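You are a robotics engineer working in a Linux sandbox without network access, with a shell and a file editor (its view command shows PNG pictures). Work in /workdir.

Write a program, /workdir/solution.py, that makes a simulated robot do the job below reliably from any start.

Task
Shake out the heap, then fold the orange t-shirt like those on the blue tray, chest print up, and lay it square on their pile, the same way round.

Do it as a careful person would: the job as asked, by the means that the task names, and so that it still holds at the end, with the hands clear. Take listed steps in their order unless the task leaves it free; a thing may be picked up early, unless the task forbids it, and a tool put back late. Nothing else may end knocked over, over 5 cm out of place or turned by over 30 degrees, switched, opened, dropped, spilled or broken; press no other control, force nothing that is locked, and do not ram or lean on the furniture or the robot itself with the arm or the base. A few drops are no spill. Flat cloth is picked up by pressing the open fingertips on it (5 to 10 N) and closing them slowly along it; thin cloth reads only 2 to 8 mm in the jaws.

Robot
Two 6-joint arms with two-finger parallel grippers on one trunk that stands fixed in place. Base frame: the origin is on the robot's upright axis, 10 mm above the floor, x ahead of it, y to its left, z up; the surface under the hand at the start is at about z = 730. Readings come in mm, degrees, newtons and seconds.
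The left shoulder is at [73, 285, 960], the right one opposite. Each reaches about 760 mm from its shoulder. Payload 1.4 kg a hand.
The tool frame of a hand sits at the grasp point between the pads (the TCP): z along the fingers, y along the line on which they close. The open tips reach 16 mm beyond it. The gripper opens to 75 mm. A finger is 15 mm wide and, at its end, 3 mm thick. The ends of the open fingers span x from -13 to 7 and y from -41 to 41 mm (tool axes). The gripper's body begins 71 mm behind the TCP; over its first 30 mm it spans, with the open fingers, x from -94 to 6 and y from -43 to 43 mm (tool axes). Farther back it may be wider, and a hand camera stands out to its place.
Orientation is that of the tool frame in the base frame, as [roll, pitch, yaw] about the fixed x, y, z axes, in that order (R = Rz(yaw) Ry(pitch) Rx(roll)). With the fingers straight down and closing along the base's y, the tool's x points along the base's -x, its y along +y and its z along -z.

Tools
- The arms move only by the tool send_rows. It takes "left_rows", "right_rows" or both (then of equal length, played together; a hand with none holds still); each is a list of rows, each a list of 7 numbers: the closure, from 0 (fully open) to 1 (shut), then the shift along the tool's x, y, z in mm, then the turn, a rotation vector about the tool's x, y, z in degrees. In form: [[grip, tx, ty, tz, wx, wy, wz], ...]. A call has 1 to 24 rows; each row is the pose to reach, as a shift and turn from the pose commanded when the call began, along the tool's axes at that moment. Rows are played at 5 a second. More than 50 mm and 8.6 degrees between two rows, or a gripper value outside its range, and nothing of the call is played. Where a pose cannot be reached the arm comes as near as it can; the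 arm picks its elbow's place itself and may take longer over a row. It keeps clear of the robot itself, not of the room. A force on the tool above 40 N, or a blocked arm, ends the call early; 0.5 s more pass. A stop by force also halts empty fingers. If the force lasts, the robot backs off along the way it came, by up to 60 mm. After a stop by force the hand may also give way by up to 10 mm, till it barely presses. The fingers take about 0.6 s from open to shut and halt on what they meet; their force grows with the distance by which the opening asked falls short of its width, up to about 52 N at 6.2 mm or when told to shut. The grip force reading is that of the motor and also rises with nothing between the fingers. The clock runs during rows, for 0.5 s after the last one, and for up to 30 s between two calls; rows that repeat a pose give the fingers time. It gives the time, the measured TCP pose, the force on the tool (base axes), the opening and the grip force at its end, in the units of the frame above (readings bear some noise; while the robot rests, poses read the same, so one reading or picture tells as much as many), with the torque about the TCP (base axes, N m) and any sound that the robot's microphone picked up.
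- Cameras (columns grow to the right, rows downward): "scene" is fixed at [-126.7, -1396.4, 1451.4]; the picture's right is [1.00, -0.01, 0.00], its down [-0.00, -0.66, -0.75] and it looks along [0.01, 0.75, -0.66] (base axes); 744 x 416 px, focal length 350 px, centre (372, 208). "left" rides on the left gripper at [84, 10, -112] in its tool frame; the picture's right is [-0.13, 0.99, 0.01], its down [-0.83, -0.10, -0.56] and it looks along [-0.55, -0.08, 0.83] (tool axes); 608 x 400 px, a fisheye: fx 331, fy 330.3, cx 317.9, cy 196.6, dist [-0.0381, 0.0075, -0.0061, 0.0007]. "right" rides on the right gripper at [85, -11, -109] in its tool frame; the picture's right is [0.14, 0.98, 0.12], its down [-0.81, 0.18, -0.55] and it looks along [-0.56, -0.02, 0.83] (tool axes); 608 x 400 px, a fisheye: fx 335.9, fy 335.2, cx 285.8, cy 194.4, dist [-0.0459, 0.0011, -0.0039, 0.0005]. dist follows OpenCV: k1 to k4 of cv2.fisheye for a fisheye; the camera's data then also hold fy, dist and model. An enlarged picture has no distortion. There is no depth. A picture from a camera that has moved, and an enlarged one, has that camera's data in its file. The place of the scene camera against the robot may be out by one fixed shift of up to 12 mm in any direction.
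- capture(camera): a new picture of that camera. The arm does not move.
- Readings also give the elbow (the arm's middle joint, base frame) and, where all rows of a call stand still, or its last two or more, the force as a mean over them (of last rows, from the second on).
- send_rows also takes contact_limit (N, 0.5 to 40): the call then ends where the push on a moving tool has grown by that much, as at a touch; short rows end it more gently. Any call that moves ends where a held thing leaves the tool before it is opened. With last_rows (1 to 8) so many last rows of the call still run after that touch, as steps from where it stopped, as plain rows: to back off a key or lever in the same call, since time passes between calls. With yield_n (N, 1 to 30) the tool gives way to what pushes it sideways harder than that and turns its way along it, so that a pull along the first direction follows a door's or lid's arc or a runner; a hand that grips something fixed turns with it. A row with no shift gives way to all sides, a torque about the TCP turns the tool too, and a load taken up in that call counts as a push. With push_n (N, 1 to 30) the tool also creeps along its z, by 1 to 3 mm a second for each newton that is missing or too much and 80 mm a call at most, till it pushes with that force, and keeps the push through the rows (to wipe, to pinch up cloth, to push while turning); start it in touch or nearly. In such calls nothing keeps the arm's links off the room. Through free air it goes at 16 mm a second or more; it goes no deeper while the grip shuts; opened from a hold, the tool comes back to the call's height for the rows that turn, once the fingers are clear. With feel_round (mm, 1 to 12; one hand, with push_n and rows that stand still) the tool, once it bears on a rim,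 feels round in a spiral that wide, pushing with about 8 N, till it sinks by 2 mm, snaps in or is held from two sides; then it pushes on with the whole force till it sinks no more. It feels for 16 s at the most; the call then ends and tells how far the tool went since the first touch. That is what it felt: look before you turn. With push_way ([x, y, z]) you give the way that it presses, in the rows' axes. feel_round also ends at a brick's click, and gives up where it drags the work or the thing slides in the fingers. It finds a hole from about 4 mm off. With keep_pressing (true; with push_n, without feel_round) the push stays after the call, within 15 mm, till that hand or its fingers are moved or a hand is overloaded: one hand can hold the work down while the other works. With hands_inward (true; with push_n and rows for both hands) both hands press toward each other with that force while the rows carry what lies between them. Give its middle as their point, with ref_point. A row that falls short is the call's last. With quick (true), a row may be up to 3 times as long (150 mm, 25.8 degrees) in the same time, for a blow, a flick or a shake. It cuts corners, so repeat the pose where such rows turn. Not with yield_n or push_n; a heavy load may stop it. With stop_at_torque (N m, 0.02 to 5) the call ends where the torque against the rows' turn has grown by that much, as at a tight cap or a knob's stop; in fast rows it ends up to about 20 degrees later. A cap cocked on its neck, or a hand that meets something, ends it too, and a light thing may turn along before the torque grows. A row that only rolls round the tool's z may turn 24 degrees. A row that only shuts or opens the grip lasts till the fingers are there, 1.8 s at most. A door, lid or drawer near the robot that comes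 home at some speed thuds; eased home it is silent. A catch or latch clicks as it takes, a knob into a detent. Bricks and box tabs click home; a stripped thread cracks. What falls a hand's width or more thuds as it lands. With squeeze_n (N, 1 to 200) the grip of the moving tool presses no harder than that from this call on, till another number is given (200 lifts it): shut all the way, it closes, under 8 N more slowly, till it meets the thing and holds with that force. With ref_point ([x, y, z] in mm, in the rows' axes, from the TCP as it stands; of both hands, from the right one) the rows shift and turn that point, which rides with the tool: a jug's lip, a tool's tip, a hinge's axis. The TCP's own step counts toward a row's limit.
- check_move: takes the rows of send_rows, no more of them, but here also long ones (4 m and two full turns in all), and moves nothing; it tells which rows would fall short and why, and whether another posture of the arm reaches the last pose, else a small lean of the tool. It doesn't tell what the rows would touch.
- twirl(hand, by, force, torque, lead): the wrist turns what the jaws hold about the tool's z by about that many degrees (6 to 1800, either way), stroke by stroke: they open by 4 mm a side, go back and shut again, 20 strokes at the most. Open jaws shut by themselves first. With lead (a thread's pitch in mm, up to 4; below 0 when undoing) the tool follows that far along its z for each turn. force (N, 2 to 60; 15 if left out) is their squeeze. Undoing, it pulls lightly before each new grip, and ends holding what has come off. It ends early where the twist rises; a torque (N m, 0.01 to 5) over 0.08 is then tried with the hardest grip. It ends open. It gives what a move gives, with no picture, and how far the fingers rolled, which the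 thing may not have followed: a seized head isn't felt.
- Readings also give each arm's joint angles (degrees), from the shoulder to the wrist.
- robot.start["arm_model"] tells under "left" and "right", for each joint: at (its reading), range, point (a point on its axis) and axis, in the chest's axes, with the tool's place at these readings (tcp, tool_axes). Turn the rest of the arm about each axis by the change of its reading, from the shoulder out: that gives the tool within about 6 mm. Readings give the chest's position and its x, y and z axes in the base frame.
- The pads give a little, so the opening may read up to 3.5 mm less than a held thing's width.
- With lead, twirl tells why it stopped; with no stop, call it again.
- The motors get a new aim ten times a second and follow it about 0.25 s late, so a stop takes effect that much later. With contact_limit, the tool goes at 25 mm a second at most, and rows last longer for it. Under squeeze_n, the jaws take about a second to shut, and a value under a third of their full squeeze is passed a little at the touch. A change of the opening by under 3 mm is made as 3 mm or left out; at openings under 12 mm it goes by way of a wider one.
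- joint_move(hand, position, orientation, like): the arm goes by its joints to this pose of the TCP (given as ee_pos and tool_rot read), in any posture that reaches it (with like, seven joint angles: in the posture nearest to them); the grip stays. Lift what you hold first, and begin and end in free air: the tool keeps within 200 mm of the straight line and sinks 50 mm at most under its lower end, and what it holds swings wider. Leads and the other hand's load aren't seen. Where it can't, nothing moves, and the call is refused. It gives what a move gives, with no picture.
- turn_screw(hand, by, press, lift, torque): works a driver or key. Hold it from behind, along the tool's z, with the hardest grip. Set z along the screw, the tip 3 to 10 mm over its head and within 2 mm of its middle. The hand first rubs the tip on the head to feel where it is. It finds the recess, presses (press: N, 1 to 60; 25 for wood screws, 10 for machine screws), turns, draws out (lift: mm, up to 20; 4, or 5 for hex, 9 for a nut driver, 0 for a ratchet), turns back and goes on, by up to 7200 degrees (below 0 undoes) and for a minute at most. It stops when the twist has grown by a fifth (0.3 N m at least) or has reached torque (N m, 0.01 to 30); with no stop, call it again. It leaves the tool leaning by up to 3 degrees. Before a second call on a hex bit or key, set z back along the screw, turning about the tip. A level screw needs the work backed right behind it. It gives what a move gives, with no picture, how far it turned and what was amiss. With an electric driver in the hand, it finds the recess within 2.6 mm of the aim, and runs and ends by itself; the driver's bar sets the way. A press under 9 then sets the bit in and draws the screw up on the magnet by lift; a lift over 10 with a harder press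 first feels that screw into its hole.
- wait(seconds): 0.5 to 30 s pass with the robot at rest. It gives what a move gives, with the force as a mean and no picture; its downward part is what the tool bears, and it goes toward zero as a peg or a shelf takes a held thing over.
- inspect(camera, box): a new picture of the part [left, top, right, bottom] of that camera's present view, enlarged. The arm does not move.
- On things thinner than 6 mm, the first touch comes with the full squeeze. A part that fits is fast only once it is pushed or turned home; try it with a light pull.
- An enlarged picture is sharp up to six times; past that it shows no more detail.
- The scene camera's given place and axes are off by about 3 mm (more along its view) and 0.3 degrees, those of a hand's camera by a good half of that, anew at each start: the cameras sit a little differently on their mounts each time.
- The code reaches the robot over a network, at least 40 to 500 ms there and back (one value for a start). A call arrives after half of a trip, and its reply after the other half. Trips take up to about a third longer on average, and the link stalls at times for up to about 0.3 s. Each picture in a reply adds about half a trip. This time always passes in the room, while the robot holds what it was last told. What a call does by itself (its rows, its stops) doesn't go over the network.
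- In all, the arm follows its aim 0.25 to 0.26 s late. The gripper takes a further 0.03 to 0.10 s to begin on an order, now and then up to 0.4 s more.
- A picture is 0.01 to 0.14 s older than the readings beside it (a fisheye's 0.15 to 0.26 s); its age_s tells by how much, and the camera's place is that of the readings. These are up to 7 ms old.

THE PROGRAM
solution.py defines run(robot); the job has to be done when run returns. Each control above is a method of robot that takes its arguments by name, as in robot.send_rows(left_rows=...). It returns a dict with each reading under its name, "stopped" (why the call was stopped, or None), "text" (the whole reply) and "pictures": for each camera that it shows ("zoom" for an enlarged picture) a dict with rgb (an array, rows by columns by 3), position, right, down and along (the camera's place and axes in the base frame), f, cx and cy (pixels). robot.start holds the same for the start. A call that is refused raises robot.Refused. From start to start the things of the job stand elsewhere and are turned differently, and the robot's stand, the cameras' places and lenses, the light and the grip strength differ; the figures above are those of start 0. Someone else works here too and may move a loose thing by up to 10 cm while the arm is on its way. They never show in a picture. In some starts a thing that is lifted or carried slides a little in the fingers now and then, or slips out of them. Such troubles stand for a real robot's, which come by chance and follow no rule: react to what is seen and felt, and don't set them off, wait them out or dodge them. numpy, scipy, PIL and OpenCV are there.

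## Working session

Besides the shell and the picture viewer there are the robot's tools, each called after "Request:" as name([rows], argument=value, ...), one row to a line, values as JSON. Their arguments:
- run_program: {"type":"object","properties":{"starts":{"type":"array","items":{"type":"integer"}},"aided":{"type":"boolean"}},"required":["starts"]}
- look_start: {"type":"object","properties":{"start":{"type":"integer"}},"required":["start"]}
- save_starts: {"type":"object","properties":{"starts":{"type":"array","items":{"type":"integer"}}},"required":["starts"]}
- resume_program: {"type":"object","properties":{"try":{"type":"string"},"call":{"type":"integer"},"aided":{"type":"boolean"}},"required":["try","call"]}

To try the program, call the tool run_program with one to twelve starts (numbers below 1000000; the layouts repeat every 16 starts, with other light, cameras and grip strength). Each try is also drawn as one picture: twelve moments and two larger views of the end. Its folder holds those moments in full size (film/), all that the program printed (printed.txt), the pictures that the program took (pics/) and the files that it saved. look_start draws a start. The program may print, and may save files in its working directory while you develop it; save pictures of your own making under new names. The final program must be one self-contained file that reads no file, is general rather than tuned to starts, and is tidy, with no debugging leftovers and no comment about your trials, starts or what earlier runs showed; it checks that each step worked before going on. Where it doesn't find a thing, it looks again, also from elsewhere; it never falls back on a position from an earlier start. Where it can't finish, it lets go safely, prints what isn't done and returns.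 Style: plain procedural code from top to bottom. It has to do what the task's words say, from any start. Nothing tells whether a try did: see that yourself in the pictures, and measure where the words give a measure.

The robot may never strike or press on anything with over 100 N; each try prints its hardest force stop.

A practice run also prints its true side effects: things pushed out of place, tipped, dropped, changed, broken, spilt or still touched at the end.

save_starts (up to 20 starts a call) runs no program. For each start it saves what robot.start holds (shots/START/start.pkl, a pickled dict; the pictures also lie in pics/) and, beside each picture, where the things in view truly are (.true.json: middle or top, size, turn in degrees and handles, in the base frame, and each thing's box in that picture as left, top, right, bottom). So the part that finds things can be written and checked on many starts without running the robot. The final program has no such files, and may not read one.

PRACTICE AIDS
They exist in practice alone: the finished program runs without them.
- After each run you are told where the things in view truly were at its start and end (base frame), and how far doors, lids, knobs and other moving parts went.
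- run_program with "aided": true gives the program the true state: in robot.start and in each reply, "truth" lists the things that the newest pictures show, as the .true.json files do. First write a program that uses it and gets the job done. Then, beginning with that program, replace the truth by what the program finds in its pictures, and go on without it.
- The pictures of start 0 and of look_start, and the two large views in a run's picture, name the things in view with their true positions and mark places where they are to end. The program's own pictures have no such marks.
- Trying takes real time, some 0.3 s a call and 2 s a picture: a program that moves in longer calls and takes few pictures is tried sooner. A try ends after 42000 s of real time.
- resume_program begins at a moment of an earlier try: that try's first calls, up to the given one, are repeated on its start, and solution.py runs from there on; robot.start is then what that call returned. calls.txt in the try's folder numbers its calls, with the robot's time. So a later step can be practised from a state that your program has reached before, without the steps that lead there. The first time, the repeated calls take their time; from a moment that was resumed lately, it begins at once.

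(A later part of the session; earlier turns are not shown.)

View /workdir/v/m.jpg

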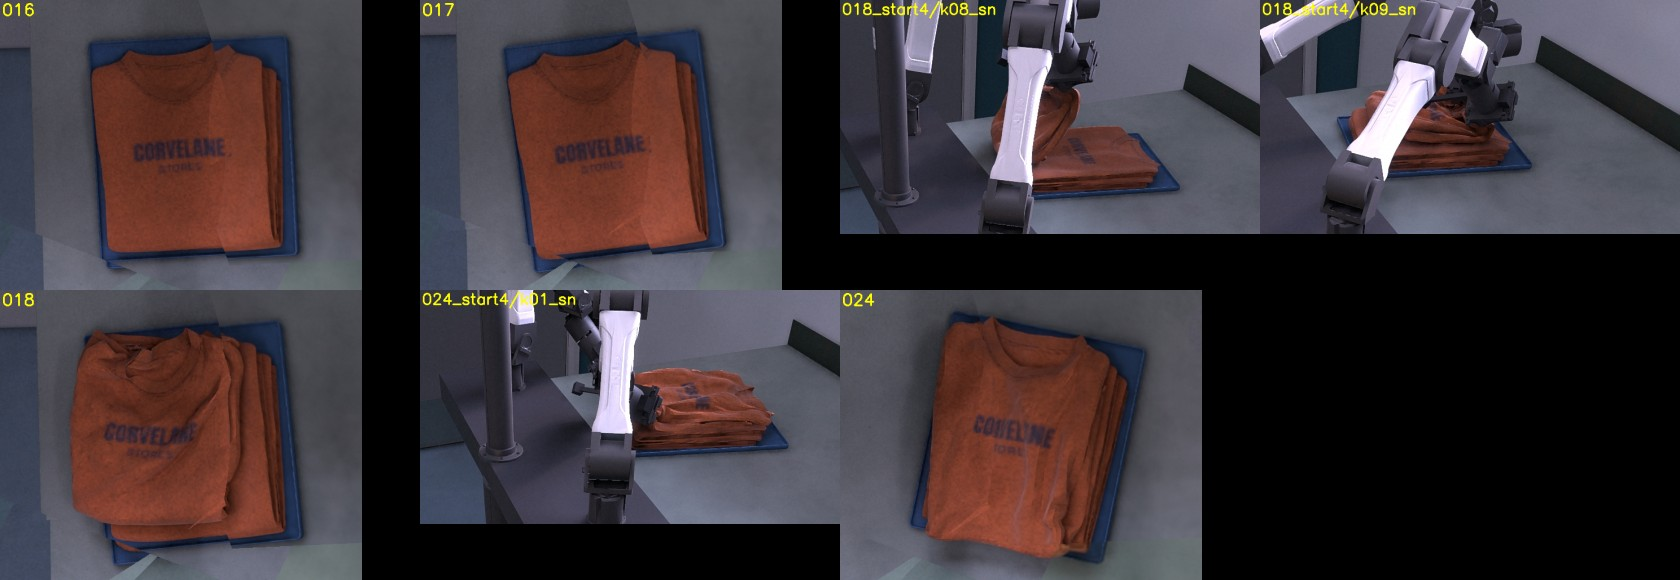

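```bash
cd /workdir; ls; wc -l src/*.py; cat b.sh; cat src/a_arm.py
```

```text
__pycache__
a.log
b.log
b.sh
build.sh
cache.py
cache2.py
chain.py
ctl
e1.py
ed.py
fake.py
fin.py
fin.sh
fits.py
gs.py
hires.py
lg.sh
lk.py
mont.py
old
pics
prog.py
q.py
q2.py
q3.py
runs
sg.py
shots
show.py
sim
sn.py
solution.py
src
st.py
start0
t1.py
t2.py
t3.py
t4.py
t5.py
t6.py
t7.py
t8.py
t9.py
tc.py
tf.py
tl.py
tm.py
tm2.py
tm3.py
tm4.py
top.log
tp.py
tq.py
tr.py
tt.py
v
vw.py
  287 src/a_arm.py
  239 src/b_see.py
  163 src/c_hand.py
  224 src/d_find.py
  121 src/dev.py
   69 src/dev2.py
    3 src/dev3.py
  134 src/e_unfold.py
  158 src/f_fold.py
  113 src/g_main.py
 1511 total
#!/bin/bash
cd /workdir; ./build.sh src/a_arm.py src/b_see.py src/c_hand.py src/d_find.py src/e_unfold.py src/f_fold.py src/dev.py src/g_main.py src/dev2.py src/dev3.py
import itertools
import re

import numpy as np
import cv2
from scipy import linalg, ndimage, optimize
from scipy.spatial.transform import Rotation

HANDS = ("left", "right")
MIRROR = np.array([-1, 1, 1, 1, -1, -1])

# Arm geometry in mm and degrees, joint stiffness in N m per radian.
FOOT = {"left": np.array([60.0, 300.0, 960.0]), "right": np.array([60.0, -300.0, 960.0])}
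FEET = np.array([FOOT[hand] for hand in HANDS])
SHOULDER, UPPER, FORE, FORE_BEND, WRIST, FINGER, TCP_OFFSET = 20.0, 264.0, 252.2, 13.77, 74.1, 166.2, 44.3
Q_MIN = np.array([-140.0, -88.0, 25.0, -88.0, -88.0, -118.0])
Q_MAX = np.array([140.0, 118.0, 165.0, 88.0, 88.0, 118.0])
STIFFNESS = np.array([80.0, 80.0, 80.0, 10.0, 10.0, 10.0])
LINK_MASS = np.array([0.0, 1.3, 0.9, 0.45, 0.35, 0.6])
TIP = np.array([3.0, 0.0, 16.0])
HAND_CORNERS = np.array([[102, 0, -95], [102, 0, -128], [-94, 60, -71], [-94, -60, -71], [6, 60, -71], [6, -60, -71]], float)
# Balls that cover the hand (place in the tool's frame, radius) and the arm (link, place across and along it, radius).
HAND_BALLS = np.array([[-3, 0, -5, 28], [-15, 0, -55, 38], [-75, 0, -80, 34], [-44, 0, -125, 34], [-44, 0, -170, 38], [86, 0, -118, 18],
                       [35, 0, -122, 14]])
ARM_BALLS = np.array([[1, -14, 39, 59], [1, -9, 142, 48], [1, -7, 225, 58], [2, -53, 21, 87], [2, -49, 85, 44], [2, -24, 141, 39],
                      [2, -8, 211, 45], [2, 4, 253, 51], [3, -65, 67, 40]])
BALL_RADII = np.r_[HAND_BALLS[:, 3], ARM_BALLS[:, 3]]
# Front, half width and top of the trunk; front, half width and underside of the head.
TRUNK, HEAD = (178.0, 490.0, 858.0), (50.0, 110.0, 1380.0)
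FINGERS_DOWN = np.diag([-1.0, 1.0, -1.0])


class Trouble(Exception):
    """A step could not be carried out as planned."""


# ---------------------------------------------------------------- geometry

def unit(v):
    v = np.asarray(v, float)
    return v / np.maximum(np.linalg.norm(v, axis=-1, keepdims=True), 1e-9)


def length(v):
    return np.linalg.norm(v, axis=-1)


def heading(v):
    return np.degrees(np.arctan2(v[..., 1], v[..., 0]))


def direction(degrees):
    return np.stack([np.cos(np.radians(degrees)), np.sin(np.radians(degrees))], -1)


def wrap(degrees, period=360.0):
    return (degrees + period / 2) % period - period / 2


def turn(axis, degrees):
    """Rotation matrices about the axis x (0), y (1) or z (2)."""
    a = np.radians(np.asarray(degrees, float))
    i, j = (axis + 1) % 3, (axis + 2) % 3
    R = np.zeros(a.shape + (3, 3))
    R[..., axis, axis] = 1
    R[..., i, i] = R[..., j, j] = np.cos(a)
    R[..., j, i] = np.sin(a)
    R[..., i, j] = -np.sin(a)
    return R


def attitude(yaw, tilt, side):
    """Tool axes for pinching a ridge that runs toward yaw; the fingers lean along it by tilt and to its left by side."""
    return turn(2, yaw) @ turn(0, side) @ turn(1, -tilt) @ FINGERS_DOWN


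def forward(hand, q):
    """TCP position, tool axes, and a point on and the direction of each joint axis."""
    A = turn(2, q[..., 0])
    upper, fore, B = (A @ turn(1, q[..., 1:last].sum(-1) - bend) for last, bend in ((2, 0), (3, FORE_BEND), (4, 0)))
    R = B @ turn(0, -q[..., 4]) @ turn(2, q[..., 5])
    none = np.zeros(A.shape[:-1])
    links = np.stack([none, SHOULDER * A[..., 0], UPPER * upper[..., 2], FORE * fore[..., 2], WRIST * B[..., 2], none], -2)
    points = FOOT[hand] + np.cumsum(links, -2)
    axes = np.stack([A[..., 2], A[..., 1], A[..., 1], A[..., 1], -B[..., 0], R[..., 2]], -2)
    return points[..., 5, :] + R @ [TCP_OFFSET, 0, FINGER], R, points, axes


def inverse(hand, p, R):
    """Joint angles for TCP poses; beyond the arm's length the elbow's angle falls below its range."""
    w = p - R @ [TCP_OFFSET, 0, FINGER] - FOOT[hand]
    q1 = heading(w)
    local = turn(2, -q1) @ R
    q5 = np.degrees(np.arcsin(np.clip(local[..., 1, 2], -1, 1)))
    lean = wrap(np.degrees(np.arctan2(local[..., 0, 2], local[..., 2, 2])) - 110) + 110
    r = length(w[..., :2]) - SHOULDER - WRIST * np.sin(np.radians(lean))
    h = w[..., 2] - WRIST * np.cos(np.radians(lean))
    span = np.hypot(r, h)
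    bend = np.arccos(np.clip((span ** 2 - UPPER ** 2 - FORE ** 2) / (2 * UPPER * FORE), -1, 1))
    q2 = np.degrees(np.arctan2(r, h) - np.arctan2(FORE * np.sin(bend), UPPER + FORE * np.cos(bend)))
    q3 = np.degrees(bend) + FORE_BEND
    q6 = heading((turn(0, q5) @ turn(1, -lean) @ local)[..., :, 0])
    return np.stack([q1, q2, q3 - np.maximum(span - UPPER - FORE, 0), lean - q2 - q3, q5, q6], -1)


def gravity_torque(R, points, axes):
    middles = np.array([points[0], points[1:3].mean(0), points[2:4].mean(0), points[4] + 40 * axes[4],
                        points[4] + 30 * R[:, 2], points[4] + R @ [5, 0, 85]])
    weights = np.outer(LINK_MASS, [0, 0, -9.81e-3])
    moments = np.cross(middles[None] - points[:, None], weights[None]) * np.triu(np.ones((6, 6)))[..., None]
    return (moments.sum(1) * axes).sum(1)


def joint_error(errors, torque):
    """True minus read joint angles: offsets, sag under gravity, and play in the wrist."""
    return errors[:6] + errors[6:12] * torque + np.eye(6)[4] * errors[12] * np.tanh(torque[4] / 0.05)


def foot_turn(errors):
    return turn(0, errors[16]) @ turn(1, errors[17])


def true_pose(rig, hand, q):
    """Where the fingertips and the tool's axes truly are when the motors read q."""
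    errors = rig["errors"][hand]
    p, R = forward(hand, q + joint_error(errors, gravity_torque(*forward(hand, q)[1:])))[:2]
    T = foot_turn(errors)
    return FOOT[hand] + errors[13:16] + T @ (p + R @ TIP - FOOT[hand]), T @ R


def true_joints(rig, hand, tip, R):
    errors = rig["errors"][hand]
    T = foot_turn(errors)
    return inverse(hand, (tip - R @ TIP - FOOT[hand] - errors[13:16]) @ T + FOOT[hand], T.T @ R)


def motor_joints(rig, hand, tip, R, force=(0.0, 0.0, 0.0)):
    """The angles to command so that the fingertips are at tip and exert this force."""
    q = true_joints(rig, hand, np.asarray(tip, float), R)
    q[2] = max(q[2], FORE_BEND)
    p, R, points, axes = forward(hand, q)
    torque = np.cross(axes, p + R @ TIP - points) @ force / 1000
    q = q - joint_error(rig["errors"][hand], gravity_torque(R, points, axes)) + np.degrees(torque / STIFFNESS)
    q[1:4] += max(Q_MIN[2] + 0.5 - q[2], 0) * np.array([-0.5, 1, -0.5])
    return np.clip(q, Q_MIN + 0.5, Q_MAX - 0.5)


def reach(rig, hand, points):
    """The level distance from the arm's foot."""
    return length(points[..., :2] - FOOT[hand][:2] - rig["errors"][hand][13:15])


def arm_balls(hand, q):
    p, R, points, axes = forward(hand, q)
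    along = unit(np.diff(points, axis=-2))[..., ARM_BALLS[:, 0], :]
    arm = points[..., ARM_BALLS[:, 0], :] + ARM_BALLS[:, 1:2] * np.cross(axes[..., 1:2, :], along) + ARM_BALLS[:, 2:3] * along
    return np.concatenate([p[..., None, :] + HAND_BALLS[:, :3] @ np.swapaxes(R, -1, -2), arm], -2)


def gaps_between_arms(left_balls, right_balls):
    return (length(left_balls[..., None, :] - right_balls[..., None, :, :]) - BALL_RADII).min(-1) - BALL_RADII


def arm_gap(left_q, right_q):
    return gaps_between_arms(arm_balls("left", left_q), arm_balls("right", right_q)).min()


def margins(rig, hands, tips, angles):
    """The distances to the joints' limits (degrees), and to the end of the reach, the table and the robot itself (mm)."""
    found, balls = [], []
    for i, hand in enumerate(hands):
        tip, R = tips[..., i, :], attitude(*np.moveaxis(angles[..., i, :], -1, 0))
        q = true_joints(rig, hand, tip, R)
        balls.append(arm_balls(hand, q))
        bend = q[..., 2:3] - FORE_BEND
        slack = UPPER + FORE - np.sqrt(UPPER ** 2 + FORE ** 2 + 2 * UPPER * FORE * np.cos(np.radians(bend)))
        q = q - rig["errors"][hand][:6]
        x, y, z = np.moveaxis(tip[..., None] + R @ (HAND_CORNERS - TIP).T, -2, 0)
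        found += [np.where(bend > 0, slack, bend) - 2, np.delete(q - Q_MIN, 2, -1), Q_MAX - q, z - rig["table_z"] - 5,
                  np.max([x - TRUNK[0], np.abs(y) - TRUNK[1], z - TRUNK[2]], 0)]
        x, y, z = np.moveaxis(balls[-1], -1, 0)
        found += [(np.max([x - HEAD[0], np.abs(y) - HEAD[1], HEAD[2] - z], 0) - BALL_RADII) / 2,
                  (np.max([x - TRUNK[0], np.abs(y) - TRUNK[1], z - TRUNK[2]], 0) - BALL_RADII)[..., 3:] / 2]
    if len(hands) == 2:
        found.append(gaps_between_arms(*balls) / 5)
    return np.concatenate(found, -1)


# ---------------------------------------------------------------- moving

def read_pose(reply, hand):
    R = Rotation.from_euler("xyz", reply[hand + "_tool_rot"], degrees=True).as_matrix()
    return np.array(reply[hand + "_ee_pos"], float), R


def read_joints(rig, hand):
    return inverse(hand, *read_pose(rig["reply"], hand))


def fingertips(rig, hand):
    return true_pose(rig, hand, read_joints(rig, hand))[0]


def hold_still(rig):
    """Commands both hands to where they are, so that later rows start from a known pose."""
    for hand in HANDS:
        reply = rig["reply"]
        rig["aim"][hand] = np.r_[read_joints(rig, hand), rig["aim"][hand][6]]
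        try:
            rig["reply"] = rig["robot"].joint_move(hand=hand, position=list(reply[hand + "_ee_pos"]),
                                                   orientation=list(reply[hand + "_tool_rot"]), like=list(reply[hand + "_joint angles"]))
        except rig["robot"].Refused:
            pass


def step_size(hand, a, b):
    """The step between two sets of joint angles, as a share of the longest ordinary row."""
    (pa, Ra), (pb, Rb) = forward(hand, a)[:2], forward(hand, b)[:2]
    return max(length(pa - pb) / 49, np.degrees(Rotation.from_matrix(Ra.T @ Rb).magnitude()) / 8.4, np.abs(a - b).max() / 15)


def play(rig, plans):
    """Plays rows of six joint angles and a closure, for one hand or both."""
    count = max(len(plan) for plan in plans.values())
    plans = {hand: np.array([rig["aim"][hand], *plan, *[plan[-1]] * (count - len(plan))]) for hand, plan in plans.items()}
    sizes = [max(step_size(hand, plan[i], plan[i + 1]) for hand, plan in plans.items()) for i in range(count)]
    times = []
    for i in range(count):
        parts = 2 if len(plans) == 2 and sizes[i] > 0.4 and arm_gap(plans["left"][i + 1], plans["right"][i]) < 8 else 1
        while any(step_size(hand, a, b) > 2.95 for hand, plan in plans.items() for a, b in itertools.pairwise(np.linspace(*plan[i:i + 2], parts + 1))):
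            parts += 1
        times += list(np.linspace(i, i + 1, parts + 1)[1:])
    for first in range(0, len(times), 24):
        rows = {}
        for hand, plan in plans.items():
            p0, R0 = forward(hand, rig["aim"][hand])[:2]
            rows[hand + "_rows"] = []
            for row in np.stack([np.interp(times[first:first + 24], range(count + 1), column) for column in plan.T], 1):
                p, R = forward(hand, row)[:2]
                spin = Rotation.from_matrix(R0.T @ R).as_rotvec(degrees=True)
                rows[hand + "_rows"].append(np.r_[np.clip(row[6], 0, 1), (p - p0) @ R0, spin].tolist())
                rig["aim"][hand] = row
        reply = rig["reply"] = rig["robot"].send_rows(quick=bool(max(sizes) > 1), **rows)
        shortfalls = [float(mm) for mm in re.findall(r"short by ([\d.]+) mm", reply["text"])]
        if reply["stopped"] or max(shortfalls, default=0) > 15:
            for hand in plans:
                width = reply[hand + "_grip_width"]
                rig["aim"][hand][6] = 1 if width < 20 else 1 - width / 75
            hold_still(rig)
            raise Trouble(f"a move ended early ({reply['stopped'] or 'it fell short'})")


def joint_path(hand, start, goal, pace=1.6):
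    steps = np.linspace(start[:6], goal[:6], 9)
    count = int(8 * max(step_size(hand, a, b) for a, b in zip(steps, steps[1:])) / pace) + 1
    count = max(count, int(np.abs(goal[:6] - start[:6]).max() / 20) + 1)
    return [np.r_[q, goal[6]] for q in np.linspace(start[:6], goal[:6], count + 1)[1:]]


def go(rig, goals, rest=0):
    """Moves the joints straight to their goals (six angles and a closure for each hand)."""
    plans = {hand: joint_path(hand, rig["aim"][hand], np.asarray(goal, float)) for hand, goal in goals.items()}
    play(rig, {hand: plan + plan[-1:] * rest for hand, plan in plans.items()})


def plan_attitudes(rig, hands, path, wish, firmness, stiffness):
    """Yaw, tilt and side along a path that keep all margins, change smoothly and stay near the wish; and their cost."""
    count = 3 * len(hands)
    steps = np.kron(np.diff(np.eye(len(path)), axis=0), np.eye(count))
    twists = np.kron(np.eye(len(path))[5:-4] - np.eye(len(path))[4], np.diag([stiffness, stiffness, 0] * len(hands)))
    smooth, pull = 0.03 * steps.T @ steps, np.diag(firmness.ravel() ** 2) + twists.T @ twists
    nudges = np.eye(count + 1, count, -1).reshape(count + 1, 1, -1, 3) * 0.3
    angles, outward = wish.copy(), path - [FOOT[hand] for hand in hands]
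    leans = np.arange(0.0, 140, 5)
    wrists = np.stack([-outward[..., 2], length(outward[..., :2])], -1)[..., None, :] - (WRIST + FINGER) * direction(leans)
    needed = leans[np.argmin(np.maximum(length(wrists), 510), -1)][..., None]
    angles[:6, :, 0] += wrap(heading(outward[4]) - wish[4, :, 0]) * np.minimum(needed[4, :, 0] / 40, 1) * (firmness[4, :, 2] > 1)
    angles[..., 1:] = np.where(needed > 0, needed * direction(heading(outward) - angles[..., 0]), wish[..., 1:])
    for stride in np.geomspace(25, 1, 22):
        lacks = 2 * np.logaddexp(0, (6 - margins(rig, hands, path, angles + nudges)) / 2)
        J = np.moveaxis(lacks[1:] - lacks[0], 0, 1) / 0.3
        slope = pull @ (angles - wish).ravel() + smooth @ angles.ravel() + (J @ lacks[0][..., None]).ravel()
        curvature = pull + 0.003 * np.eye(len(pull)) + smooth + linalg.block_diag(*(J @ np.swapaxes(J, 1, 2)))
        step = np.linalg.solve(curvature, -slope).reshape(angles.shape)
        angles += step / np.maximum(length(step) / stride, 1)[..., None]
    off = (angles - wish).ravel()
    return angles, off @ pull @ off + angles.ravel() @ smooth @ angles.ravel() + (lacks[0] ** 2).sum()
```

```bash
cd /workdir; cat src/b_see.py
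```

```text
# ---------------------------------------------------------------- cameras

# Postures of the right arm for looking; the left arm takes their mirror images.
SURVEY = np.array([[0, -10, 88, 85, 0, 0], [0, 0, 65, 86, -20, -100], [15, 15, 50, 86, 10, -100], [-10, 25, 50, 80, 0, -90],
                   [15, 35, 55, 80, 0, -45], [10, 40, 50, 50, 10, -20], [-20, 15, 90, 60, 0, 30], [-20, 15, 50, 86, 0, 90],
                   [5, 15, 50, 86, 0, 100], [0, 0, 65, 86, 20, 100]], float)
# The view from above: x at its top, y at its left, mm a pixel, rows and columns.
MAP_X, MAP_Y, MAP_MM, MAP_SHAPE = 1100.0, 720.0, 2.0, (520, 740)
# Expected size of an arm's errors: joint offsets, sag, play, shift and lean of its foot, turn and shift of its camera.
ARM_GUESS = np.r_[np.zeros(6), 0, 0.06, 0.03, 0.35, 0, 0, 0.2, 0, 0, 0, 0, -0.4, np.zeros(6)]
ARM_SPREAD = np.r_[0.5, 0.6, 0.6, 3, 2, 2.5, 0.01, 0.05, 0.05, 0.5, 0.7, 0.01, 0.3, 14, 8, 5, 0.3, 0.4, 0.2, 0.2, 0.2, 2, 2, 2]


def project(cam, points):
    """Pixels of points in the base frame."""
    d = np.asarray(points, float) - cam["position"]
    x, y, z = d @ cam["right"], d @ cam["down"], d @ cam["along"]
    if cam.get("model") == "fisheye":
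        r = np.hypot(x, y) + 1e-9
        t = np.minimum(np.arctan2(r, z), 1.5)
        scale = t * np.polyval([*cam["dist"][::-1], 1], t * t) / r
    else:
        scale = 1 / np.maximum(z, 1e-3)
    return np.stack([cam["cx"] + cam["f"] * x * scale, cam["cy"] + cam.get("fy", cam["f"]) * y * scale], -1)


def sample(image, pixels, how=cv2.INTER_LINEAR):
    return cv2.remap(image, np.clip(pixels, -9, 9999).astype(np.float32), None, how)


def orangeness(rgb):
    level = rgb.astype(np.float32) + 4
    rest = level[..., 1:].mean(-1)
    return (level[..., 0] - rest) / (level[..., 0] + rest)


def take_view(rig, hand, box=None):
    """A picture of a hand's camera, with the arm's posture and the pixels that its shut fingers leave free."""
    if box is None:
        cam = rig["robot"].capture(camera=hand)["pictures"][hand]
    else:
        cam = rig["robot"].inspect(camera=hand, box=[int(v) for v in box])["pictures"]["zoom"]
    p, R = read_pose(rig["reply"], hand)
    free = np.ones(cam["rgb"].shape[:2], np.uint8)
    for part in ([[8, -5, 22], [8, 5, 22], [8, 38, -71], [8, -38, -71]], [[10, -62, -62], [10, 62, -62], [10, 62, -150], [10, -62, -150]]):
        corners = p + np.array(part, float) @ R.T
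        rim = np.vstack([np.linspace(a, b, 12) for a, b in zip(corners, np.roll(corners, -1, 0))])
        cv2.fillPoly(free, [np.clip(project(cam, rim), -9999, 9999).astype(np.int32)], 0)
    if box is None:
        v, u = np.indices(free.shape)
        free[np.hypot(u - cam["cx"], v - cam["cy"]) > 0.98 * cam["f"]] = 0
    free[[0, 1, -2, -1]] = free[:, [0, 1, -2, -1]] = 0
    q = read_joints(rig, hand)
    return {"hand": hand, "cam": cam, "q": q, "read": (p, R), "torque": gravity_torque(*forward(hand, q)[1:]), "free": free}


def true_camera(view, errors):
    """The camera's data corrected for the arm's errors."""
    hand, cam, (p0, R0) = view["hand"], dict(view["cam"]), view["read"]
    p, R = forward(hand, view["q"] + joint_error(errors, view["torque"]))[:2]
    T = foot_turn(errors)
    cam["turn"] = T @ R @ turn(0, errors[18]) @ turn(1, errors[19]) @ turn(2, errors[20]) @ R0.T
    cam["position"] = FOOT[hand] + errors[13:16] + T @ (p - FOOT[hand] + R @ ((cam["position"] - p0) @ R0 + errors[21:24]))
    for axis in ("right", "down", "along"):
        cam[axis] = cam["turn"] @ cam[axis]
    return cam


def to_map(xy):
    xy = np.asarray(xy, float)
    return np.stack([MAP_Y - xy[..., 1], MAP_X - xy[..., 0]], -1) / MAP_MM


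def from_map(pixels):
    pixels = np.asarray(pixels, float) * MAP_MM
    return np.stack([MAP_X - pixels[..., 1], MAP_Y - pixels[..., 0]], -1)


def at_height(xy, z):
    xy = np.asarray(xy, float)[..., :2]
    return np.concatenate([xy, np.broadcast_to(z, xy.shape[:-1])[..., None]], -1)


MAP_POINTS = from_map(np.stack(np.indices(MAP_SHAPE)[::-1], -1))


def map_polygon(corners):
    return cv2.fillPoly(np.zeros(MAP_SHAPE, np.uint8), [np.round(to_map(corners)).astype(np.int32)], 1) > 0


def grow(mask, mm):
    """Widens a mask of the view from above by so many mm, or narrows it."""
    if mm < 0:
        return ~grow(~mask, -mm)
    return cv2.distanceTransform((~mask).astype(np.uint8), cv2.DIST_L2, 5) <= mm / MAP_MM


def largest_blob(mask):
    labels, count = ndimage.label(mask)
    return labels == 1 + np.argmax(np.bincount(labels.ravel(), minlength=2)[1:]) if count else mask


# ---------------------------------------------------------------- calibration on the table's and the tray's edges

def room_corners(room):
    near, far, right, left, yaw, z, _, tray_x, tray_y, tray_yaw, tray_width, tray_length, rim = room
    table = np.array([[near, right, z], [near, left, z], [far, left, z], [far, right, z]]) @ turn(2, yaw).T
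    tray = np.array([[-1, -1, 0], [-1, 1, 0], [1, 1, 0], [1, -1, 0]]) * [tray_length / 2, tray_width / 2, 0]
    return table, tray @ turn(2, tray_yaw).T + [tray_x, tray_y, z + rim]


def room_lines(room):
    """The table's three free edges, the foot and top of its upstand, and the tray's four rims."""
    table, tray = room_corners(room)
    ends = np.vstack([table, table + [0, 0, room[6]], tray])
    return ends[[[0, 1], [1, 2], [3, 0], [2, 3], [6, 7], [8, 9], [9, 10], [10, 11], [11, 8]]]


def find_line(view, cam, kind, ends, window):
    """Two viewing rays on the straight edge that lies within so many pixels of where it is expected."""
    first, last = unit(ends - cam["position"])
    normal = unit(np.cross(last, first))
    span = np.arccos(first @ last)
    angles = np.arange(0.06 * span, 0.94 * span, 1 / cam["f"])
    along = np.outer(np.cos(angles), first) + np.outer(np.sin(angles), np.cross(first, normal))
    if len(along) < 45:
        return None
    seen = np.flatnonzero(sample(view["free"], project(cam, cam["position"] + along)[None], cv2.INTER_NEAREST))
    if len(seen) < 45:
        return None
    along = along[seen[0]:seen[-1] + 1]
    bins = min(24, len(along) // 8)
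    along = along[:len(along) // bins * bins]
    across = np.arange(-window - 2, window + 3)
    pixels = project(cam, cam["position"] + along + across[:, None, None] / cam["f"] * normal)
    usable = sample(view["free" if kind > 4 else "bare"], pixels, cv2.INTER_NEAREST)
    slope = (np.gradient(sample(view["log"], pixels), axis=0) * usable[..., None]).reshape(len(across), bins, -1, 3).mean(2)
    if kind < 3:
        edge = np.sqrt(slope.mean(-1) ** 2 + 4 * slope.var(-1)) / 0.02
    elif kind < 5:
        edge = slope.mean(-1) / (0.1 if kind == 4 else -0.1)
    else:
        outside = np.roll(sample(view["bare"], pixels, cv2.INTER_NEAREST), -3, 0).reshape(len(across), bins, -1).mean(2)
        edge = slope @ [10, 14, -20] * outside
    edge = np.maximum(edge, 0) / (1 + np.abs(edge))
    shifts = np.arange(-window, window + 0.01, max(0.25, window / 30))
    shares = (np.arange(bins) + 0.5) / bins
    score = sum(np.interp(shifts[:, None] * (1 - s) + shifts * s, across, edge[:, j]) for j, s in enumerate(shares))
    score *= len(along) / len(seen) / bins
    i, j = np.unravel_index(np.argmax(score * (1 - 0.15 * (shifts[:, None] ** 2 + shifts ** 2) / max(window, 12) ** 2)), score.shape)
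    if score[i, j] < 0.2:
        return None
    return unit(along[[0, -1]] + np.outer(shifts[[i, j]] / cam["f"], normal)) @ cam["turn"]


def line_misses(values, found):
    """How far, in pixels, the edges found lie from those of the model, and how far the model moves the hands."""
    lines, misses = room_lines(values[:13]), []
    errors = dict(zip(HANDS, values[13:].reshape(2, -1)))
    for view, kinds, rays in found:
        cam = true_camera(view, errors[view["hand"]])
        normals = unit(np.cross(lines[kinds, 0] - cam["position"], lines[kinds, 1] - cam["position"]))
        misses.append(cam["f"] * (rays @ cam["turn"].T * normals).sum(1))
    upright = np.array([0.0, 0, 100, 80, 0, 0])
    for hand in HANDS:
        p, R = forward(hand, upright)[:2]
        misses.append((true_pose({"errors": errors}, hand, upright)[0] - p - R @ TIP) / 7)
    return np.concatenate(misses)


def find_tray(views, z):
    """Middle, yaw, width and length of the blue rim round something orange, or None."""
    guesses = []
    for view in views:
        pixels = project(view["cam"], at_height(MAP_POINTS, z + 10))
        rgb, free = sample(view["cam"]["rgb"], pixels), sample(view["free"], pixels, cv2.INTER_NEAREST) > 0
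        level = np.log(cv2.blur(rgb, (3, 3)) + 6.0)
        blueness, cloth = level @ [-0.6, -0.4, 1.0], orangeness(rgb) > 0.2
        near_cloth = grow(cloth, 70) & ~cloth & free
        if near_cloth.sum() < 500:
            continue
        blue = (blueness > np.percentile(blueness[near_cloth], 30) + 0.3) & grow(cloth, 45) & free & ~cloth
        labels, _ = ndimage.label(grow(grow(grow(blue | cloth, 6), -24), 18))
        votes = np.bincount(labels[blue], minlength=2)[1:]
        blob = labels == 1 + np.argmax(votes)
        if votes.max() < 300:
            continue
        middle, sides, angle = cv2.minAreaRect(MAP_POINTS[blob].astype(np.float32))
        yaw = wrap(angle + (0 if sides[0] > sides[1] else 90), 180)
        hidden = (grow(blob, 12) & ~blob & ~free).sum() / max((grow(blob, 12) & ~blob).sum(), 1)
        if hidden < 0.3 and 1.1 < max(sides) / min(sides) < 1.5 and length(view["cam"]["position"][:2] - middle) < 450:
            guesses.append([*middle, yaw, min(sides), max(sides)])
    return np.median(guesses, 0) if guesses else None


def calibrate(rig, views):
    """Fits the table, the tray and both arms' errors to the edges in the views; tells whether they fit."""
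    tray = find_tray(views, 735.0)
    if tray is None:
        return False
    for view in views:
        view["log"] = np.log(cv2.GaussianBlur(view["cam"]["rgb"].astype(np.float32), (0, 0), 0.7) + 25)
        view["bare"] = view["free"] * cv2.erode((orangeness(view["cam"]["rgb"]) < 0.15).astype(np.uint8), np.ones((5, 5)))
    guess = np.r_[240, 1045, -600, 600, 0, 735, 70, tray, 10, ARM_GUESS, ARM_GUESS]
    spread = np.r_[30, 30, 30, 30, 5, 15, 10, 30, 30, 5, 20, 20, 2, ARM_SPREAD, ARM_SPREAD]
    values = guess.copy()
    for window in (45, 40, 30, 16, 8, 5, 3):
        found = []
        for view in views:
            cam = true_camera(view, values[13:].reshape(2, -1)[HANDS.index(view["hand"])])
            lines = [(kind, find_line(view, cam, kind, ends, window)) for kind, ends in enumerate(room_lines(values[:13]))]
            lines = [line for line in lines if line[1] is not None]
            if lines:
                found.append((view, np.repeat([kind for kind, _ in lines], 2), np.vstack([rays for _, rays in lines])))
        misses = line_misses(values, found)
        J = np.stack([(line_misses(values + 0.01 * nudge, found) - misses) / 0.01 for nudge in np.diag(spread)], 1)
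        step = np.zeros(len(values))
        for _ in range(15):
            weights = np.r_[1 / (max(window / 8, 0.6) ** 2 + (misses + J @ step)[:-6] ** 2), np.ones(6)]
            step = np.linalg.solve(J.T * weights @ J + np.eye(len(values)), -J.T @ (weights * misses) - (values - guess) / spread)
        values += step * spread
    misses = np.abs(line_misses(values, found))
    rig["errors"] = dict(zip(HANDS, values[13:].reshape(2, -1)))
    rig.update(room=values[:13], table=room_corners(values[:13])[0][:, :2], tray=np.r_[values[7:10], 1], table_z=values[5], table_yaw=values[4])
    return (misses < 1).sum() > 6 * len(views)


def survey(rig):
    """Looks at the table from many postures and calibrates on it."""
    for nudge in (0, 8, -8):
        views = []
        for q in SURVEY + [-abs(nudge), 0, 0, 0, nudge, 0]:
            go(rig, {"left": np.r_[q * MIRROR, 1], "right": np.r_[q, 1]}, rest=1)
            views += [take_view(rig, hand) for hand in HANDS]
        if calibrate(rig, views):
            return views
    raise Trouble("the table and the blue tray were not found")
```

```bash
cd /workdir; cat src/c_hand.py
```

```text
# ---------------------------------------------------------------- looking at the table

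OVERVIEW = np.array([[15, 25, 42, 86, -30, -95], [0, 25, 42, 86, 42, 95], [-15, 25, 42, 86, 10, 95], [-15, -5, 70, 86, 0, 95]], float)
PARKED = np.array([-15.0, -15, 70, 86, 0, 60])


def from_above(rig, views, height):
    """The views joined at this height over the table, and where they all show orange cloth."""
    points = at_height(MAP_POINTS, rig["table_z"] + height)
    rgb, best = np.zeros(MAP_SHAPE + (3,), np.uint8), np.zeros(MAP_SHAPE)
    bare = np.zeros(MAP_SHAPE, bool)
    for view in views:
        cam = true_camera(view, rig["errors"][view["hand"]])
        pixels = project(cam, points)
        free = sample(view["free"], pixels, cv2.INTER_NEAREST) > 0
        picture = sample(cam["rgb"], pixels)
        worth = free * (cam["position"][2] - points[..., 2]) / length(points - cam["position"])
        rgb[worth > best] = picture[worth > best]
        best = np.maximum(best, worth)
        bare |= free & ~grow((orangeness(cv2.blur(picture, (2, 2))) > 0.2) | ~free, 8)
    return rgb, ndimage.binary_fill_holes(orangeness(rgb) > 0.2) & ndimage.binary_fill_holes(~bare & (best > 0))


def look(rig):
    """Raises both hands, takes their pictures of the table (from other places after a miss), and finds the tray in them."""
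    views = []
    for q in OVERVIEW + rig["misses"] % 3 * np.array([-4, -5, 6, 0, 0, 0]):
        travel(rig, {"left": np.r_[q * MIRROR, 1], "right": np.r_[q, 1]}, rest=1)
        views += [take_view(rig, hand) for hand in HANDS]
    locate_tray(rig, views)
    return views


# ---------------------------------------------------------------- handling cloth

def route(*legs):
    """Rows along a start and further corner points, each of these with its longest step in mm."""
    rows = [np.asarray(legs[0], float)]
    for goal, step in legs[1:]:
        rows += list(np.linspace(rows[-1], goal, int(length(goal - rows[-1]).max() / step) + 2)[1:])
    return np.array(rows)


def up(heights):
    return np.asarray(heights, float)[..., None, None] * [0, 0, 1.0]


def on_table(rig, depth, along, height=0.0):
    """Points so far from the table's near edge, along it to the left, and above the cloth on it."""
    points = np.stack(np.broadcast_arrays(rig["room"][0] + np.asarray(depth), along, rig["table_z"] + 3 + np.asarray(height)), -1)
    return points @ turn(2, rig["table_yaw"]).T


def table_coordinates(rig, points):
    return points[..., :2] @ turn(2, rig["table_yaw"])[:2, :2] - [rig["room"][0], 0]


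def way_up(rig, hands, spots):
    """Four rows that lead up from spots near the table, the last ones toward the middle of the arm's reach."""
    if spots[:, 2].min() > rig["table_z"] + 170:
        return np.array([spots] * 4)
    outward = spots[:, :2] - [FOOT[hand][:2] for hand in hands]
    inward = at_height(unit(outward) * np.clip((450 - length(outward)) / 200, -1, 1)[:, None], 0)
    return spots + up([20, 55, 110, 170]) + np.array([0, 0, 10, 30])[:, None, None] * inward


def plan_carry(rig, hands, path, ridges, leans=0.0, held=None, grip_firmness=0.3, sweeps=(0.0, 0.0), stiffness=0.0, either_way=True):
    """Attitudes along a path [row, hand, xyz] from the pinch to the release, with the ways there and away.
    The ridges of cloth should run toward the given headings, and the fingers lean by leans (degrees toward x and y).
    The hands come down beside their spots by sweeps."""
    ends = np.pad(np.arange(len(path)), 4, mode="edge")
    ridges, leans = np.broadcast_to(ridges, path.shape[:2])[ends], np.broadcast_to(leans, path.shape[:2] + (2,))[ends]
    path = np.vstack([way_up(rig, hands, path[0] + at_height(sweeps, 0))[::-1], path, way_up(rig, hands, path[-1])])
    weights = np.ones(path.shape) * [0.06, 0.04, 0.03 + 0.3 * stiffness]
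    weights[3:5] = [grip_firmness, 0.08, 3.0] if held is None else 1.0
    outward = heading(path[4] - [FOOT[hand] for hand in hands]) if held is None else held[:, 0]
    offsets = wrap(ridges[0] - outward, 180 if either_way else 360)
    choices = [[a] if held is not None or abs(a) < 50 or not either_way else [a, a - 180 * np.sign(a)] for a in offsets]
    plans = []
    for choice in itertools.product(*choices):
        yaws = ridges - ridges[0] + outward + choice
        wish = np.stack([yaws, (leans * direction(yaws)).sum(-1), (leans * direction(yaws + 90)).sum(-1)], -1)
        if held is not None:
            wish[:5] = held
        plans.append(plan_attitudes(rig, hands, path, wish, weights, stiffness))
    angles = min(plans, key=lambda plan: plan[1])[0]
    room = margins(rig, hands, path, angles).min(-1)
    if room.min() < -28 or (held is None and room[4] < -8):
        raise Trouble("the hands cannot go the way that is needed")
    return {"hands": hands, "path": path, "angles": angles}


def follow(rig, plan, rows, closures=1.0, shifts=0.0, forces=0.0):
    """Plays these rows of a plan."""
    path, axes = plan["path"][rows] + shifts, attitude(*np.moveaxis(plan["angles"][rows], -1, 0))
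    closures, forces = np.broadcast_to(closures, len(path)), np.broadcast_to(forces, path.shape)
    play(rig, {hand: [np.r_[motor_joints(rig, hand, path[k, i], axes[k, i], forces[k, i]), closures[k]] for k in range(len(path))]
               for i, hand in enumerate(plan["hands"])})


def travel(rig, goals, rest=0):
    """Takes both arms to their goals through free air, by way of the parked postures where they would meet."""
    parked = {"left": np.r_[PARKED * MIRROR, 1], "right": np.r_[PARKED, 1]}
    goals = {**parked, **goals}
    ways = [[goals], [{**goals, "left": parked["left"]}, goals], [{**goals, "right": parked["right"]}, goals],
            [{**rig["aim"], "left": parked["left"]}, parked, goals], [{**rig["aim"], "right": parked["right"]}, parked, goals]]
    gaps = [min(arm_gap(*(np.linspace(a[hand], b[hand], 22)[1:-1] for hand in HANDS)) for a, b in zip([rig["aim"]] + way, way)) for way in ways]
    for stop in ways[np.argmax(np.minimum(gaps, 20))]:
        go(rig, stop, rest)


def approach(rig, plan, closure):
    travel(rig, {hand: np.r_[motor_joints(rig, hand, plan["path"][0, i], attitude(*plan["angles"][0, i])), closure]
                 for i, hand in enumerate(plan["hands"])})


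def holds(rig, hand):
    return rig["aim"][hand][6] == 1 and rig["reply"][hand + "_grip_width"] > 0.8


def pinch(rig, plan, opening=50.0, force=7.0, rows=4):
    """Presses the open fingertips on the cloth and closes them along it.
    Where a hand comes down beside its spot, one finger pins the cloth and the other sweeps all its layers up against it."""
    closure = 1 - opening / 75
    approach(rig, plan, closure)
    pushes = force * np.r_[np.zeros(5), 0.3, 0.65, 1, np.linspace(1.2, 0.85, rows), 0.85]
    closures = np.r_[np.full(7, closure), np.linspace(closure, 0.8, rows + 1), 1]
    shares = np.r_[np.ones(4), np.linspace(1, 0, rows + 1), 0][:, None, None]
    closing = {key: np.vstack([plan[key][1:4], plan[key][4] + shares * (plan[key][3] - plan[key][4]) * used])
               for key, used in (("path", [1, 1, 0]), ("angles", 1))}
    closing["path"][3] += up(7)
    follow(rig, {**plan, **closing}, slice(None), closures, forces=up(-pushes))
    if not all(holds(rig, hand) for hand in plan["hands"]):
        raise Trouble("the fingers caught nothing")


def set_down(rig, plan, first=5, opening=36.0, strokes=0):
    """Follows the rest of a plan, lets go so many strokes before its end and lifts the hands clear."""
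    last = len(plan["path"]) - 5 - strokes
    rows = [*range(first, last + 1), last]
    follow(rig, plan, rows + [last, *range(last, len(plan["path"]))], [1] * len(rows) + [1 - opening / 75] * (6 + strokes))


def let_go_safely(rig):
    """Opens the hands; cloth that is in the air is first lowered onto the free part of the table."""
    for tries_left in (2, 1, 0):
        try:
            heights = {hand: fingertips(rig, hand)[2] - rig["table_z"] for hand in HANDS}
            bearer = [hand for hand in HANDS if holds(rig, hand) and heights[hand] > 40 and tries_left][-1:]
            go(rig, {hand: np.r_[rig["aim"][hand][:6], 1 if hand in bearer else 0.55] for hand in HANDS}, rest=1)
            apart = 20 * (arm_gap(rig["aim"]["left"], rig["aim"]["right"]) < 80)
            go(rig, {hand: rig["aim"][hand] + [side * apart, -20 * (heights[hand] < 250), 0, 0, 0, 0, 0] for hand, side in zip(HANDS, (1, -1))})
            if bearer:
                along = -40 if bearer == ["left"] else -300
                path = route(on_table(rig, 150, [along], 640), (on_table(rig, 280, [0.3 * along - 110], 90), 70))
                plan = plan_carry(rig, bearer, path, heading(path - FOOT[bearer[0]]), grip_firmness=0.06)
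                approach(rig, plan, 1)
                set_down(rig, plan, 4)
            return
        except Trouble as trouble:
            print("While letting go:", trouble)
```

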